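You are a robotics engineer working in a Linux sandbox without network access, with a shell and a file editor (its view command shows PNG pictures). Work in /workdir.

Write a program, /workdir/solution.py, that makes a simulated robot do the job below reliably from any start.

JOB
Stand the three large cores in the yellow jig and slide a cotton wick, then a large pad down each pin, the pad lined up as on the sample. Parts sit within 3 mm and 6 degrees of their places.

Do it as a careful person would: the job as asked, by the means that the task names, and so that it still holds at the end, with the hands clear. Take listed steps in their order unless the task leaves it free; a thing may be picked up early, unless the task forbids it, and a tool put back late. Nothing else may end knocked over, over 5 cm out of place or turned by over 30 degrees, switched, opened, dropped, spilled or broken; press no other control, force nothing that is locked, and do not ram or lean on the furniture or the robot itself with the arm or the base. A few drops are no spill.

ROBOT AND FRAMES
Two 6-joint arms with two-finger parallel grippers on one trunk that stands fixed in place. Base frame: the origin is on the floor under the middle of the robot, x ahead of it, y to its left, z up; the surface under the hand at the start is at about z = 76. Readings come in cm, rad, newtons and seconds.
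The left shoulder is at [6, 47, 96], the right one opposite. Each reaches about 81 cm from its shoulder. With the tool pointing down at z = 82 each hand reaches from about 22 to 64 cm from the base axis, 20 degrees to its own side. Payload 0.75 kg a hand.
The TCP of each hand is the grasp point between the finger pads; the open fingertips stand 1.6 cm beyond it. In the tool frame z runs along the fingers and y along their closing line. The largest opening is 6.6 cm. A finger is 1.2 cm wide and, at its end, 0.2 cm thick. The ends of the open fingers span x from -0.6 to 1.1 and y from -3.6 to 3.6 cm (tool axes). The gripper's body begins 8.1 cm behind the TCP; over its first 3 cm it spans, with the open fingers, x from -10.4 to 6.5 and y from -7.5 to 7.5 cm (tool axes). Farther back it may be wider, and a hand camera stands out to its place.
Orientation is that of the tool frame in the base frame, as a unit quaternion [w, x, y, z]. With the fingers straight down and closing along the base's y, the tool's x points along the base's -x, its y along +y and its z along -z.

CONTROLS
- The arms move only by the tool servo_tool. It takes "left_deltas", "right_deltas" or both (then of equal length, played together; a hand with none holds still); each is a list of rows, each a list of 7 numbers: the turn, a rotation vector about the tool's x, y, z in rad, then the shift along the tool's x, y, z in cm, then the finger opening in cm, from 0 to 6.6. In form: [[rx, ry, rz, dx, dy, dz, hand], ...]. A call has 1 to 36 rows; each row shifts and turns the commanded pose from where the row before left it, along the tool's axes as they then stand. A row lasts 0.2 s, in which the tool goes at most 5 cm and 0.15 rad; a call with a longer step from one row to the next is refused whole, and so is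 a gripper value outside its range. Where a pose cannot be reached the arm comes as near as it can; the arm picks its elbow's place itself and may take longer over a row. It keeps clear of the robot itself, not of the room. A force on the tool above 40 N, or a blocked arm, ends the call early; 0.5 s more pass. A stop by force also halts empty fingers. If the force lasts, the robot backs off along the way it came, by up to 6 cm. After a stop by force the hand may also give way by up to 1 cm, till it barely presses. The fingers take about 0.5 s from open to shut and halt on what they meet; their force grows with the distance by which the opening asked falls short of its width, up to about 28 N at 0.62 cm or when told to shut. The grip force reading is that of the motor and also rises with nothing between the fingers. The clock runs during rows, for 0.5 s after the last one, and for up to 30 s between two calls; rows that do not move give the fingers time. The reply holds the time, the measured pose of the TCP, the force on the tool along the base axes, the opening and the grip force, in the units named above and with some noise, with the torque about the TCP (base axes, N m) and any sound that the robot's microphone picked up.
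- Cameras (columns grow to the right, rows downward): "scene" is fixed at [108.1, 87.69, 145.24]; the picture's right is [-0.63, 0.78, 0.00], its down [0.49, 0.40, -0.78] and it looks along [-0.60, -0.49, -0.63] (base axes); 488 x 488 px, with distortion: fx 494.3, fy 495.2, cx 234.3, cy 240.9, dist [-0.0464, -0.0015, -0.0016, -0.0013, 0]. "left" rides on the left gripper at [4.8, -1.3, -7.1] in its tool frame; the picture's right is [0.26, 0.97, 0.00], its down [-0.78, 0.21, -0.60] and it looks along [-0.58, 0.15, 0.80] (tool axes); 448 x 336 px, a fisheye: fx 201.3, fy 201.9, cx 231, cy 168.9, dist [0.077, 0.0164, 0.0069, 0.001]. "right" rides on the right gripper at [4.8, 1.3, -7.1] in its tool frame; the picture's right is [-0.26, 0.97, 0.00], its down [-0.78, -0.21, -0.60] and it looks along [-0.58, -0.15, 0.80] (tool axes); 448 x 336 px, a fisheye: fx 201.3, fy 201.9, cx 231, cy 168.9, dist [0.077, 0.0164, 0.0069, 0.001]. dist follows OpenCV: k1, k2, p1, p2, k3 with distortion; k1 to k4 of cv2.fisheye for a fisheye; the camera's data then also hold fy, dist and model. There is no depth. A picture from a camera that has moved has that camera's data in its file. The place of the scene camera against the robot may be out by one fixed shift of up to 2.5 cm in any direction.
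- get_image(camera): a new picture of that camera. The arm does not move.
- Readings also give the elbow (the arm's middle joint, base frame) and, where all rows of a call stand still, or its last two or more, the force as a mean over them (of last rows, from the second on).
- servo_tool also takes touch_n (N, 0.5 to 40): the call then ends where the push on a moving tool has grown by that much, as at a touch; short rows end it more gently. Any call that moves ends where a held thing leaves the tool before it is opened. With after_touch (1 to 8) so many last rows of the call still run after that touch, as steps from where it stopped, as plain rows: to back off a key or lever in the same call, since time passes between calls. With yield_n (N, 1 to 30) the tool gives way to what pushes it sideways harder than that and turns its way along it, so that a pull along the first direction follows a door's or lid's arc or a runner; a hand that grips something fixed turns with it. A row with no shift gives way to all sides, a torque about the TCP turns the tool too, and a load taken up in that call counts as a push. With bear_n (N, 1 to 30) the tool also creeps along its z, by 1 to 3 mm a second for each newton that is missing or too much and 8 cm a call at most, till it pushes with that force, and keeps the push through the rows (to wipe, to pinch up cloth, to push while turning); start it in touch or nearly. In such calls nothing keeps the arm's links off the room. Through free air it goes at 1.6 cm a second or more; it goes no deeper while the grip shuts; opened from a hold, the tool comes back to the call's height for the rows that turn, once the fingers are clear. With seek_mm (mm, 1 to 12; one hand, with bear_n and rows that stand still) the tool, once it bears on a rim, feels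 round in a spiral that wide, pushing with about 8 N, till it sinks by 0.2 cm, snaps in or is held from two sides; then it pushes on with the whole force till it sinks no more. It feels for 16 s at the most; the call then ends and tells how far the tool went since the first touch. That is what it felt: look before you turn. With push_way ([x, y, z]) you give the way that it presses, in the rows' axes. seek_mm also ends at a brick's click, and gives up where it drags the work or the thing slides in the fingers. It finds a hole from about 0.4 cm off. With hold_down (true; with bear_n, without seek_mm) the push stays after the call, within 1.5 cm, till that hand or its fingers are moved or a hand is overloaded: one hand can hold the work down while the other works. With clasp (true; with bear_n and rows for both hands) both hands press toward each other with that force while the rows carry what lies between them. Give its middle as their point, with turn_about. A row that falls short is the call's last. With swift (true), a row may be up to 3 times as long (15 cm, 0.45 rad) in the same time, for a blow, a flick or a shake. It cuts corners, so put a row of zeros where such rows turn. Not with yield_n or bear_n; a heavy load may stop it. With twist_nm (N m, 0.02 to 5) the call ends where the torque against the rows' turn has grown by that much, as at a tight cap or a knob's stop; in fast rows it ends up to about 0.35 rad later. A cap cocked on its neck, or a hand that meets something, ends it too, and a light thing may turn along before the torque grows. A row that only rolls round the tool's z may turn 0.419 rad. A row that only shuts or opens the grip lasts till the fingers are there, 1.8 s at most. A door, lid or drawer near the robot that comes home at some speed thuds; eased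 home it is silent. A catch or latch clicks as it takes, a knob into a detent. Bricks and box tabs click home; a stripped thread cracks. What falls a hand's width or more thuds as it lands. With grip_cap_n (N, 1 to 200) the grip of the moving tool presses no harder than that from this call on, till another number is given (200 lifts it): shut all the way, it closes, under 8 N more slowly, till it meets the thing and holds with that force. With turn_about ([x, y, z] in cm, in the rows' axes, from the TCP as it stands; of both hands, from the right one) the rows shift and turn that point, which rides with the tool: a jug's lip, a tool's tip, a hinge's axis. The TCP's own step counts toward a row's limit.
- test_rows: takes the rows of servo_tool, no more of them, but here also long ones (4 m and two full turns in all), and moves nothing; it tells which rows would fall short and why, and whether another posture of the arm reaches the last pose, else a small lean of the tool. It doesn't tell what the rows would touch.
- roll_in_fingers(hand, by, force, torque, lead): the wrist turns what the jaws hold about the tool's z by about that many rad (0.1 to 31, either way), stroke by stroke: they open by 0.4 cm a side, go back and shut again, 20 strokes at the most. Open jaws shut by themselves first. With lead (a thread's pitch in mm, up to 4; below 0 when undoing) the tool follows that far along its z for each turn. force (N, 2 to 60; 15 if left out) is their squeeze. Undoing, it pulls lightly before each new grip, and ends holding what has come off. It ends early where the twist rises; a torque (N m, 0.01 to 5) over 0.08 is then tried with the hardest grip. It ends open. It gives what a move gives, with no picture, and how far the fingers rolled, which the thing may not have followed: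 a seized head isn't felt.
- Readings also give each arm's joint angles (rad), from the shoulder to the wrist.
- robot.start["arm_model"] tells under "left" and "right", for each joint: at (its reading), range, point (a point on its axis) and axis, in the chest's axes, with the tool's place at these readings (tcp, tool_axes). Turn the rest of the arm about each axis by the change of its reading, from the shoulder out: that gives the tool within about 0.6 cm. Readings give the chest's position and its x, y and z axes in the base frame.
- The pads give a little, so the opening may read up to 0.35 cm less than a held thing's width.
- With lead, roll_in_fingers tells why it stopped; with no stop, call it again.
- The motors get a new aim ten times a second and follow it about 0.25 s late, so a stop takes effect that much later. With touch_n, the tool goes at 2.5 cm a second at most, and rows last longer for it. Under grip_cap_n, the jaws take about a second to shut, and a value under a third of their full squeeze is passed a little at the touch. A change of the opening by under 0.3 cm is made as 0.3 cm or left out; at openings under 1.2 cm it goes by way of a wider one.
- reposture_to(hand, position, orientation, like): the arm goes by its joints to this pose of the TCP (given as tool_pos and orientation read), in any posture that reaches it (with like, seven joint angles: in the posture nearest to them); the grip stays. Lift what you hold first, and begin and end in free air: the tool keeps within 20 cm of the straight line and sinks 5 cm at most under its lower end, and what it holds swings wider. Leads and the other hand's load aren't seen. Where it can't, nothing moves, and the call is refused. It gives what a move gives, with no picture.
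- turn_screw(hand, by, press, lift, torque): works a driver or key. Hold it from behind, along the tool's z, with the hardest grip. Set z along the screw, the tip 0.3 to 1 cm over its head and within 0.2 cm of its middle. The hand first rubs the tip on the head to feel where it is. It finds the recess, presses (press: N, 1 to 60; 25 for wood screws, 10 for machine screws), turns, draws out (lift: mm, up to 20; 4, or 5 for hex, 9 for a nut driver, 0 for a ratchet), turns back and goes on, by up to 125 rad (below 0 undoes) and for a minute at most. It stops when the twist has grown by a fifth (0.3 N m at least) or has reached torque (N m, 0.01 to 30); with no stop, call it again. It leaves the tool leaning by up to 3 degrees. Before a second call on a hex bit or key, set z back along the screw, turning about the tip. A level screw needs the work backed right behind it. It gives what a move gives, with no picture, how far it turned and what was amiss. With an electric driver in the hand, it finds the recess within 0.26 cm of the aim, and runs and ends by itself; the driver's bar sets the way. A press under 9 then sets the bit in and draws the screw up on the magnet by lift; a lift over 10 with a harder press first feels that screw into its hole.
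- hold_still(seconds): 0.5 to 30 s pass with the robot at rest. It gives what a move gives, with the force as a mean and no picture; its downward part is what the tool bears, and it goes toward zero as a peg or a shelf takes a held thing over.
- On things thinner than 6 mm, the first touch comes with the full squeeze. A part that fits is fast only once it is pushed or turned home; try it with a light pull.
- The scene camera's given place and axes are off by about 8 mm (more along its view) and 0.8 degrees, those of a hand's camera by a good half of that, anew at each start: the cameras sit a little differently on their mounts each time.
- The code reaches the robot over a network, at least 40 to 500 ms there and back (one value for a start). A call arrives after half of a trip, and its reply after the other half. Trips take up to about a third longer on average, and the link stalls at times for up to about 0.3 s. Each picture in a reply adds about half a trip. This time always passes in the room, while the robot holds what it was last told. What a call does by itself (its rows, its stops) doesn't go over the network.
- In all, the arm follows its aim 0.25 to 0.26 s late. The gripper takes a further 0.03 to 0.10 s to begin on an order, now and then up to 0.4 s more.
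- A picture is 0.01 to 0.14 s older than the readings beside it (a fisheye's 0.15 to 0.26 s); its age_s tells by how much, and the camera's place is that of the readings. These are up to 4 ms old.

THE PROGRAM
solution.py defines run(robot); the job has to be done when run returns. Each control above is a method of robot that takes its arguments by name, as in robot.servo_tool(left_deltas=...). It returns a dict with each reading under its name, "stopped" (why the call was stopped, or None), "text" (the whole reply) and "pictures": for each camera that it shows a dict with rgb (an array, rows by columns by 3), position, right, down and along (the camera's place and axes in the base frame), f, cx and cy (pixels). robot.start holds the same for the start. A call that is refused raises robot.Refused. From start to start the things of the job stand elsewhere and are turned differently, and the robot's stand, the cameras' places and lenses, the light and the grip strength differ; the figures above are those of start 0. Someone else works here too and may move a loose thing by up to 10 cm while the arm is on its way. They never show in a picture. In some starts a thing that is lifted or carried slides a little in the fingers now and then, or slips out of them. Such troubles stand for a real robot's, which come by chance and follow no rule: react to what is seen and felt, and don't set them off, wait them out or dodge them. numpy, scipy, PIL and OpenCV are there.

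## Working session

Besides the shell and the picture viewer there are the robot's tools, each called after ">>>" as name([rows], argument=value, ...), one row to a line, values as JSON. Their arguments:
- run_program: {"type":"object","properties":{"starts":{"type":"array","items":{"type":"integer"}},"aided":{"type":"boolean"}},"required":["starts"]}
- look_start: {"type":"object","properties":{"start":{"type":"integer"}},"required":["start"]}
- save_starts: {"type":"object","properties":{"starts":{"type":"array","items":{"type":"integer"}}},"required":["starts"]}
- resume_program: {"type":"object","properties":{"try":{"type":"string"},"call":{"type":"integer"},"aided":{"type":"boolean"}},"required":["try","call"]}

Start 0 reads:
time_s: 0.0
left_tool_pos: [26.29, 12.07, 106.95]
left_orientation: [-0.004, 0.002, 1.0, 0.007]
left_force: [-0.6, 0.1, 0.1]
left_wrist_torque: [-0.04, -0.02, 0.03]
left_gripper_width: 6.61
left_finger_force: 0.1
left_joint angles: [1.044, 0.164, 0.0, 1.33, 0.0, 1.663, 1.04]
left_elbow: [11.39, 37.73, 124.6]
right_tool_pos: [33.25, -11.72, 101.04]
right_orientation: [-0.004, -0.002, 1.0, -0.006]
right_force: [-0.1, 0.1, -0.3]
right_wrist_torque: [-0.01, 0.04, 0.0]
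right_gripper_width: 6.61
right_finger_force: 0.1
right_joint angles: [0.913, 0.314, 0.0, 1.312, 0.0, 1.531, 0.909]
right_elbow: [15.1, -35.18, 122.71]
chest position: [0.0, 0.01, 96.0]
chest axes: [[1.0, 0.0, 0.0], [0.0, 1.0, 0.0], [0.0, 0.0, 1.0]]
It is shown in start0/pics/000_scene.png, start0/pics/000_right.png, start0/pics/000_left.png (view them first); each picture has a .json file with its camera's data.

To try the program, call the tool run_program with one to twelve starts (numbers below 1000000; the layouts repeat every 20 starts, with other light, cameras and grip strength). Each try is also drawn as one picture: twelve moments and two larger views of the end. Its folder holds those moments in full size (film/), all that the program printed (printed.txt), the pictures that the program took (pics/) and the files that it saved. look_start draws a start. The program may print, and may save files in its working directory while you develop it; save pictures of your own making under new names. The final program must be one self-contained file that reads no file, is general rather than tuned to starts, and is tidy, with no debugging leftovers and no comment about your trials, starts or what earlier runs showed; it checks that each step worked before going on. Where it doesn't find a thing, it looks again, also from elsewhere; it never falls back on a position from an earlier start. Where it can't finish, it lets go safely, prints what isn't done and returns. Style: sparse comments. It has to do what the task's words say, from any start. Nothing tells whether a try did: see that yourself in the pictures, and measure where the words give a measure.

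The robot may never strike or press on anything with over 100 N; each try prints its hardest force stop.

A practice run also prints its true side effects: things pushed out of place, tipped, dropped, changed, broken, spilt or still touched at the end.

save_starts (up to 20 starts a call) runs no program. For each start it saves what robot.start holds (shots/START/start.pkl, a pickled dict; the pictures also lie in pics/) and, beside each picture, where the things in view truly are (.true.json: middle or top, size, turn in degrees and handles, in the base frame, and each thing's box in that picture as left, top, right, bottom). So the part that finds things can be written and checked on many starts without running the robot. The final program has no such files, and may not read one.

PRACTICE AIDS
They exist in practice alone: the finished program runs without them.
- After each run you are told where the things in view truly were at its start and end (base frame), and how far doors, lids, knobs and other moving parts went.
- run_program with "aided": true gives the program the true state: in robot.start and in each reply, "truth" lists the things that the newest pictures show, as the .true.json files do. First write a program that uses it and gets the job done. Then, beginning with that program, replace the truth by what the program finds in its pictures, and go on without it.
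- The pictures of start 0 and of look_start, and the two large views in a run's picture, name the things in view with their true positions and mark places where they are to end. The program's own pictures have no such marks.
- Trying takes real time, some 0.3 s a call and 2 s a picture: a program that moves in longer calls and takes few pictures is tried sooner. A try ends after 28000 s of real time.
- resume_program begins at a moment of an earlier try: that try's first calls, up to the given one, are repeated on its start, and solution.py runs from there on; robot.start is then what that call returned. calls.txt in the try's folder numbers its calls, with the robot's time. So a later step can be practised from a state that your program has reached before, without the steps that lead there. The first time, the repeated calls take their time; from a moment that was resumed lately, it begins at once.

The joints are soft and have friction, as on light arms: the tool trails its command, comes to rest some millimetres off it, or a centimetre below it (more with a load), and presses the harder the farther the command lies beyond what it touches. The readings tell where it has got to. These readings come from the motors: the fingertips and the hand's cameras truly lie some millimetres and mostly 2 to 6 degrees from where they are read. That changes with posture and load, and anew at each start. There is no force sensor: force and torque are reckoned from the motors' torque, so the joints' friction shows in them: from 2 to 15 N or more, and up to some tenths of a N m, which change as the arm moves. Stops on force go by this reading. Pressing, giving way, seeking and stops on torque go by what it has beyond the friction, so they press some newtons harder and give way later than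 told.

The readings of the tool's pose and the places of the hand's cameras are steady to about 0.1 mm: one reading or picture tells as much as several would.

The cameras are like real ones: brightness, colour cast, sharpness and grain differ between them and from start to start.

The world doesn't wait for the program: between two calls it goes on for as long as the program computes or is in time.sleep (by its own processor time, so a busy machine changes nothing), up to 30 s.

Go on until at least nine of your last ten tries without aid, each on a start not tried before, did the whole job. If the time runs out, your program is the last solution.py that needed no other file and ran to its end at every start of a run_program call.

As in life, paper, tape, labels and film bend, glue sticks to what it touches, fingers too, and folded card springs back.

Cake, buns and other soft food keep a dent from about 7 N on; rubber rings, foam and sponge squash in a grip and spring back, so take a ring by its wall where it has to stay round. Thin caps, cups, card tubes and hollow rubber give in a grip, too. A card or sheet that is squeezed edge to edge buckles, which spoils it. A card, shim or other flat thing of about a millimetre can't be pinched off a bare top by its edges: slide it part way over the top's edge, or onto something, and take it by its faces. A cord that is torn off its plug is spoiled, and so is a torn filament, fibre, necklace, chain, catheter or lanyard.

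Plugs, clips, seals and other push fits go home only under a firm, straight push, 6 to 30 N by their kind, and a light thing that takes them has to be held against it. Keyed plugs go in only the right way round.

```bash
cd /workdir; ls -laR . | head -50; cat start0/pics/*.json; nproc; free -g; python3 -c "import cv2, scipy, numpy, sys; print(cv2.__version__, scipy.__version__, numpy.__version__, sys.version)"; pip list 2>/dev/null
```

```text
.:
total 16
drwxr-xr-x  4 agent agent 4096 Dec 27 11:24 .
drwxr-xr-x 22 root  root  4096 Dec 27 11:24 ..
drwxr-xr-x  2 agent agent 4096 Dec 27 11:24 pics
drwxr-xr-x  3 agent agent 4096 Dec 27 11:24 start0

./pics:
total 8
drwxr-xr-x 2 agent agent 4096 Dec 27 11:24 .
drwxr-xr-x 4 agent agent 4096 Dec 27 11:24 ..

./start0:
total 12
drwxr-xr-x 3 agent agent 4096 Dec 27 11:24 .
drwxr-xr-x 4 agent agent 4096 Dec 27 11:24 ..
drwxr-xr-x 2 agent agent 4096 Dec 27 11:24 pics

./start0/pics:
total 776
drwxr-xr-x 2 agent agent   4096 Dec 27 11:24 .
drwxr-xr-x 3 agent agent   4096 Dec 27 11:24 ..
-rw-r--r-- 1 agent agent    268 Jan  1  1970 000_left.json
-rw-r--r-- 1 agent agent 213762 Jan  1  1970 000_left.png
-rw-r--r-- 1 agent agent    271 Jan  1  1970 000_right.json
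-rw-r--r-- 1 agent agent 221171 Jan  1  1970 000_right.png
-rw-r--r-- 1 agent agent    275 Jan  1  1970 000_scene.json
-rw-r--r-- 1 agent agent 335131 Jan  1  1970 000_scene.png
{"position": [21.54, 10.75, 114.07], "right": [-0.252, 0.9676, 0.0146], "down": [0.7819, 0.1947, 0.5921], "along": [0.5701, 0.1607, -0.8057], "f": 201.3, "cx": 231.0, "cy": 168.9, "fy": 201.9, "dist": [0.077, 0.0164, 0.0069, 0.001], "model": "fisheye", "age_s": 0.259}{"position": [28.58, -10.45, 108.31], "right": [0.2529, 0.9674, -0.0157], "down": [0.7823, -0.195, 0.5916], "along": [0.5692, -0.1619, -0.8061], "f": 201.3, "cx": 231.0, "cy": 168.9, "fy": 201.9, "dist": [0.077, 0.0164, 0.0069, 0.001], "model": "fisheye", "age_s": 0.179}{"position": [108.1, 87.69, 145.24], "right": [-0.6307, 0.776, 0.0], "down": [0.489, 0.3975, -0.7764], "along": [-0.6025, -0.4897, -0.6302], "f": 494.3, "cx": 234.3, "cy": 240.9, "fy": 495.2, "dist": [-0.0464, -0.0015, -0.0016, -0.0013, 0], "model": "radial", "age_s": 0.093}2
               total        used        free      shared  buff/cache   available
Mem:               3           0           3           0           0           3
Swap:              0           0           0
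4.12.0 1.16.1 2.3.5 3.13.15 (main, Aug  5 2026, 12:25:43) [GCC 15.3.0]
```

View /workdir/start0/pics/000_scene.png

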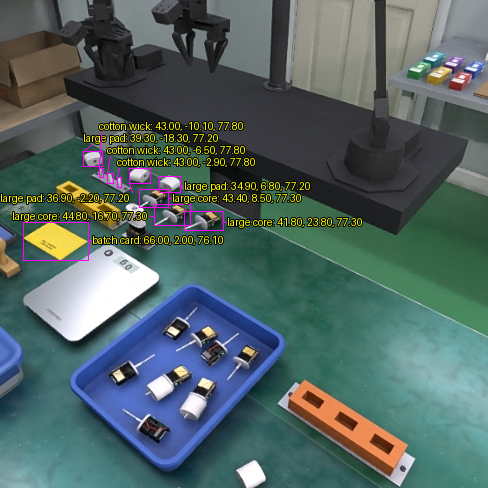

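View /workdir/start0/pics/000_right.png

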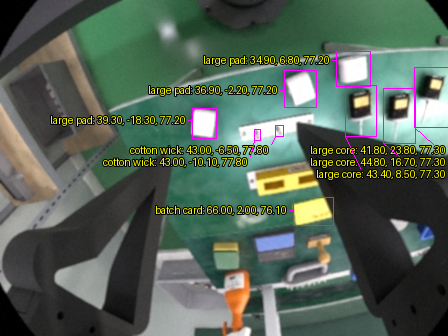

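View /workdir/start0/pics/000_left.png

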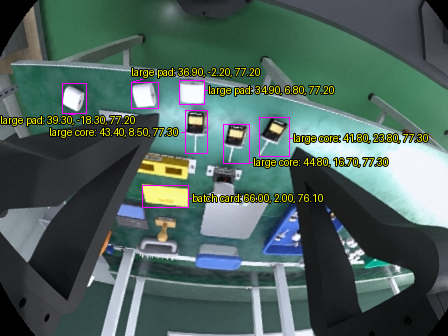

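>>> save_starts(starts=[0,1,2,3,4,5,6,7,8,9,10,11,12,13,14,15,16,17,18,19])

```text
shots/0: start.pkl, pics/000_scene.true.json, pics/000_right.true.json, pics/000_left.true.json
shots/1: start.pkl, pics/000_scene.true.json, pics/000_right.true.json, pics/000_left.true.json
shots/2: start.pkl, pics/000_scene.true.json, pics/000_right.true.json, pics/000_left.true.json
shots/3: start.pkl, pics/000_scene.true.json, pics/000_right.true.json, pics/000_left.true.json
shots/4: start.pkl, pics/000_scene.true.json, pics/000_right.true.json, pics/000_left.true.json
shots/5: start.pkl, pics/000_scene.true.json, pics/000_right.true.json, pics/000_left.true.json
shots/6: start.pkl, pics/000_scene.true.json, pics/000_right.true.json, pics/000_left.true.json
shots/7: start.pkl, pics/000_scene.true.json, pics/000_right.true.json, pics/000_left.true.json
shots/8: start.pkl, pics/000_scene.true.json, pics/000_right.true.json, pics/000_left.true.json
shots/9: start.pkl, pics/000_scene.true.json, pics/000_right.true.json, pics/000_left.true.json
shots/10: start.pkl, pics/000_scene.true.json, pics/000_right.true.json, pics/000_left.true.json
shots/11: start.pkl, pics/000_scene.true.json, pics/000_right.true.json, pics/000_left.true.json
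shots/12: start.pkl, pics/000_scene.true.json, pics/000_right.true.json, pics/000_left.true.json
shots/13: start.pkl, pics/000_scene.true.json, pics/000_right.true.json, pics/000_left.true.json
shots/14: start.pkl, pics/000_scene.true.json, pics/000_right.true.json, pics/000_left.true.json
shots/15: start.pkl, pics/000_scene.true.json, pics/000_right.true.json, pics/000_left.true.json
shots/16: start.pkl, pics/000_scene.true.json, pics/000_right.true.json, pics/000_left.true.json
shots/17: start.pkl, pics/000_scene.true.json, pics/000_right.true.json, pics/000_left.true.json
shots/18: start.pkl, pics/000_scene.true.json, pics/000_right.true.json, pics/000_left.true.json
shots/19: start.pkl, pics/000_scene.true.json, pics/000_right.true.json, pics/000_left.true.json
```

```bash
cd /workdir; ls -R shots/0; cat shots/0/pics/000_scene.true.json; echo; cat shots/0/pics/000_right.true.json; echo; python3 -c "
import pickle
s=pickle.load(open('shots/0/start.pkl','rb'))
for k,v in s.items():
    if k=='pictures':
        for c,p in v.items(): print(c,{a:(b if a!='rgb' else b.shape) for a,b in p.items()})
    else: print(k,v)
"
```

```text
shots/0:
pics
start.pkl

shots/0/pics:
000_left.json
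000_left.png
000_left.true.json
000_right.json
000_right.png
000_right.true.json
000_scene.json
000_scene.png
000_scene.true.json
{"time_s": 0.0, "things": [{"name": "large core", "centre": [41.8, 23.8, 77.3], "size": [4.5, 2.5, 9.3], "yaw": 79.0, "tilt": 85, "foot_top_z": [75.7, 78.9], "box": [184, 211, 223, 230]}, {"name": "cotton wick", "centre": [43.0, -2.9, 77.8], "size": [0.8, 0.8, 2.4], "yaw": -90.0, "tilt": 0, "foot_top_z": [76.6, 79.0], "box": [117, 177, 121, 187]}, {"name": "large pad", "centre": [36.9, -2.2, 77.2], "size": [4.4, 2.5, 3.4], "yaw": 14.0, "tilt": 90, "foot_top_z": [76.0, 78.5], "box": [129, 168, 150, 183]}, {"name": "large core", "centre": [44.8, 16.7, 77.3], "size": [4.5, 2.5, 9.3], "yaw": 91.0, "tilt": 85, "foot_top_z": [75.7, 78.9], "box": [154, 204, 190, 225]}, {"name": "cotton wick", "centre": [43.0, -6.5, 77.8], "size": [0.8, 0.8, 2.4], "yaw": -90.0, "tilt": 0, "foot_top_z": [76.6, 79.0], "box": [107, 173, 113, 183]}, {"name": "large pad", "centre": [39.3, -18.3, 77.2], "size": [4.4, 2.5, 3.4], "yaw": -23.0, "tilt": 90, "foot_top_z": [76.0, 78.5], "box": [83, 151, 102, 166]}, {"name": "large core", "centre": [43.4, 8.5, 77.3], "size": [4.5, 2.5, 9.3], "yaw": 95.0, "tilt": 85, "foot_top_z": [75.7, 78.9], "box": [139, 189, 168, 207]}, {"name": "cotton wick", "centre": [43.0, -10.1, 77.8], "size": [0.8, 0.8, 2.4], "yaw": -90.0, "tilt": 0, "foot_top_z": [76.6, 79.0], "box": [99, 168, 103, 177]}, {"name": "large pad", "centre": [34.9, 6.8, 77.2], "size": [4.4, 2.5, 3.4], "yaw": 95.0, "tilt": 90, "foot_top_z": [76.0, 78.5], "box": [159, 176, 180, 192]}, {"name": "batch card", "centre": [66.0, 2.0, 76.1], "size": [12.7, 7.6, 0.2], "yaw": -86.0, "tilt": 0, "foot_top_z": [75.9, 76.3], "box": [23, 222, 88, 260]}]}
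{"time_s": 0.0, "things": [{"name": "large core", "centre": [41.8, 23.8, 77.3], "size": [4.5, 2.5, 9.3], "yaw": 79.0, "tilt": 85, "foot_top_z": [75.7, 78.9], "box": [414, 67, 452, 127]}, {"name": "cotton wick", "centre": [43.0, -2.9, 77.8], "size": [0.8, 0.8, 2.4], "yaw": -90.0, "tilt": 0, "foot_top_z": [76.6, 79.0]}, {"name": "large pad", "centre": [36.9, -2.2, 77.2], "size": [4.4, 2.5, 3.4], "yaw": 14.0, "tilt": 90, "foot_top_z": [76.0, 78.5], "box": [284, 70, 316, 107]}, {"name": "large core", "centre": [44.8, 16.7, 77.3], "size": [4.5, 2.5, 9.3], "yaw": 91.0, "tilt": 85, "foot_top_z": [75.7, 78.9], "box": [383, 88, 415, 143]}, {"name": "cotton wick", "centre": [43.0, -6.5, 77.8], "size": [0.8, 0.8, 2.4], "yaw": -90.0, "tilt": 0, "foot_top_z": [76.6, 79.0], "box": [275, 125, 283, 136]}, {"name": "large pad", "centre": [39.3, -18.3, 77.2], "size": [4.4, 2.5, 3.4], "yaw": -23.0, "tilt": 90, "foot_top_z": [76.0, 78.5], "box": [192, 108, 216, 138]}, {"name": "large core", "centre": [43.4, 8.5, 77.3], "size": [4.5, 2.5, 9.3], "yaw": 95.0, "tilt": 85, "foot_top_z": [75.7, 78.9], "box": [345, 85, 376, 136]}, {"name": "cotton wick", "centre": [43.0, -10.1, 77.8], "size": [0.8, 0.8, 2.4], "yaw": -90.0, "tilt": 0, "foot_top_z": [76.6, 79.0], "box": [254, 129, 260, 140]}, {"name": "large pad", "centre": [34.9, 6.8, 77.2], "size": [4.4, 2.5, 3.4], "yaw": 95.0, "tilt": 90, "foot_top_z": [76.0, 78.5], "box": [336, 51, 370, 86]}, {"name": "batch card", "centre": [66.0, 2.0, 76.1], "size": [12.7, 7.6, 0.2], "yaw": -86.0, "tilt": 0, "foot_top_z": [75.9, 76.3], "box": [293, 197, 333, 225]}]}
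stopped None
text time_s: 0.0
left_tool_pos: [26.29, 12.07, 106.95]
left_orientation: [-0.004, 0.002, 1.0, 0.007]
left_force: [-0.6, 0.1, 0.1]
left_wrist_torque: [-0.04, -0.02, 0.03]
left_gripper_width: 6.61
left_finger_force: 0.1
left_joint angles: [1.044, 0.164, 0.0, 1.33, 0.0, 1.663, 1.04]
left_elbow: [11.39, 37.73, 124.6]
right_tool_pos: [33.25, -11.72, 101.04]
right_orientation: [-0.004, -0.002, 1.0, -0.006]
right_force: [-0.1, 0.1, -0.3]
right_wrist_torque: [-0.01, 0.04, 0.0]
right_gripper_width: 6.61
right_finger_force: 0.1
right_joint angles: [0.913, 0.314, 0.0, 1.312, 0.0, 1.531, 0.909]
right_elbow: [15.1, -35.18, 122.71]
chest position: [0.0, 0.01, 96.0]
chest axes: [[1.0, 0.0, 0.0], [0.0, 1.0, 0.0], [0.0, 0.0, 1.0]]
time_s 0.0
left_tool_pos [26.29, 12.07, 106.95]
left_orientation [-0.004, 0.002, 1.0, 0.007]
left_force [-0.6, 0.1, 0.1]
left_wrist_torque [-0.04, -0.02, 0.03]
left_gripper_width 6.61
left_finger_force 0.1
left_joint angles [1.044, 0.164, 0.0, 1.33, 0.0, 1.663, 1.04]
left_elbow [11.39, 37.73, 124.6]
right_tool_pos [33.25, -11.72, 101.04]
right_orientation [-0.004, -0.002, 1.0, -0.006]
right_force [-0.1, 0.1, -0.3]
right_wrist_torque [-0.01, 0.04, 0.0]
right_gripper_width 6.61
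right_finger_force 0.1
right_joint angles [0.913, 0.314, 0.0, 1.312, 0.0, 1.531, 0.909]
right_elbow [15.1, -35.18, 122.71]
chest position [0.0, 0.01, 96.0]
chest axes [[1.0, 0.0, 0.0], [0.0, 1.0, 0.0], [0.0, 0.0, 1.0]]
scene {'position': array([108.1 ,  87.69, 145.24]), 'right': array([-0.6307,  0.776 ,  0.    ]), 'down': array([ 0.489 ,  0.3975, -0.7764]), 'along': array([-0.6025, -0.4897, -0.6302]), 'f': 494.3, 'cx': 234.3, 'cy': 240.9, 'fy': 495.2, 'dist': array([-0.0464, -0.0015, -0.0016, -0.0013,  0.    ]), 'model': 'radial', 'age_s': 0.093, 'rgb': (488, 488, 3)}
right {'position': array([ 28.58, -10.45, 108.31]), 'right': array([ 0.2529,  0.9674, -0.0157]), 'down': array([ 0.7823, -0.195 ,  0.5916]), 'along': array([ 0.5692, -0.1619, -0.8061]), 'f': 201.3, 'cx': 231.0, 'cy': 168.9, 'fy': 201.9, 'dist': array([0.077 , 0.0164, 0.0069, 0.001 ]), 'model': 'fisheye', 'age_s': 0.179, 'rgb': (336, 448, 3)}
left {'position': array([ 21.54,  10.75, 114.07]), 'right': array([-0.252 ,  0.9676,  0.0146]), 'down': array([0.7819, 0.1947, 0.5921]), 'along': array([ 0.5701,  0.1607, -0.8057]), 'f': 201.3, 'cx': 231.0, 'cy': 168.9, 'fy': 201.9, 'dist': array([0.077 , 0.0164, 0.0069, 0.001 ]), 'model': 'fisheye', 'age_s': 0.259, 'rgb': (336, 448, 3)}
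arm_model {'left': {'at': [1.04441, 0.16424, 0.0, 1.32959, 0.0007, 1.66365, 1.03987], 'range': [[-3.05433, 3.05433], [-1.81514, 1.22173], [0.0, 0.0], [0.03491, 3.10669], [-3.05433, 3.05433], [-1.8326, 2.19911], [-3.05433, 3.05433]], 'point': [[6.0, 47.0, -4.8], [6.0, 47.0, 0.0], [6.0, 47.0, 0.0], [11.42, 37.68, 28.62], [21.44, 20.44, 30.16], [26.45, 11.82, 30.93], [26.36, 11.96, 20.46]], 'axis': [[0.0, 0.0, -1.0], [0.8646, 0.5025, 0.0], [0.0, 0.0, 0.0], [0.8646, 0.5025, 0.0], [-0.501, 0.862, -0.0769], [0.8646, 0.5024, -0.0008], [0.0086, -0.0133, 0.9999]], 'slides': [False, False, False, False, False, False, False], 'tcp': [26.28, 12.09, 10.96], 'tool_axes': [[-1.0, 0.0036, 0.0079], [0.0037, 0.9999, 0.0133], [-0.0078, 0.0133, -0.9999]]}, 'right': {'at': [0.91281, 0.31416, 0.0, 1.31249, 0.0, 1.53083, 0.90844], 'range': [[-3.05433, 3.05433], [-1.81514, 1.22173], [0.0, 0.0], [0.03491, 3.10669], [-3.05433, 3.05433], [-1.8326, 2.19911], [-3.05433, 3.05433]], 'point': [[6.0, -47.0, -4.8], [6.0, -47.0, 0.0], [6.0, -47.0, 0.0], [15.13, -35.18, 26.69], [27.34, -19.38, 25.58], [33.45, -11.49, 25.02], [33.35, -11.62, 14.55]], 'axis': [[0.0, 0.0, 1.0], [-0.7912, 0.6115, 0.0], [0.0, 0.0, 0.0], [-0.7912, 0.6115, 0.0], [0.6106, 0.79, -0.0557], [-0.7912, 0.6115, 0.0], [-0.0097, -0.0125, -0.9999]], 'slides': [False, False, False, False, False, False, False], 'tcp': [33.26, -11.73, 5.05], 'tool_axes': [[-1.0, -0.0035, 0.0089], [-0.0036, 0.9999, -0.0124], [-0.0089, -0.0125, -0.9999]]}}
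```

```bash
cd /workdir; mkdir -p v; cat > mont.py <<'E'
import cv2, numpy as np, sys
def mont(ims, cols, out, scale=1):
    ims=[cv2.resize(i,None,fx=scale,fy=scale,interpolation=cv2.INTER_CUBIC) if scale!=1 else i for i in ims]
    h=max(i.shape[0] for i in ims); w=max(i.shape[1] for i in ims)
    rows=(len(ims)+cols-1)//cols
    M=np.zeros((rows*h,cols*w,3),np.uint8)
    for k,i in enumerate(ims):
        M[k//cols*h:k//cols*h+i.shape[0],k%cols*w:k%cols*w+i.shape[1]]=i
    cv2.imwrite(out,M)
if __name__=='__main__':
    out=sys.argv[1]; cols=int(sys.argv[2]); sc=float(sys.argv[3])
    mont([cv2.imread(f) for f in sys.argv[4:]],cols,out,sc)
E
python3 mont.py v/a.png 2 2 shots/0/pics/000_left.png shots/0/pics/000_right.png
python3 mont.py v/b.png 1 2.5 shots/0/pics/000_scene.png
python3 mont.py v/c.png 4 1 shots/{1,2,3,4,5,6,7,8,9,10,11,12}/pics/000_scene.png
```

```text
(no output)
```

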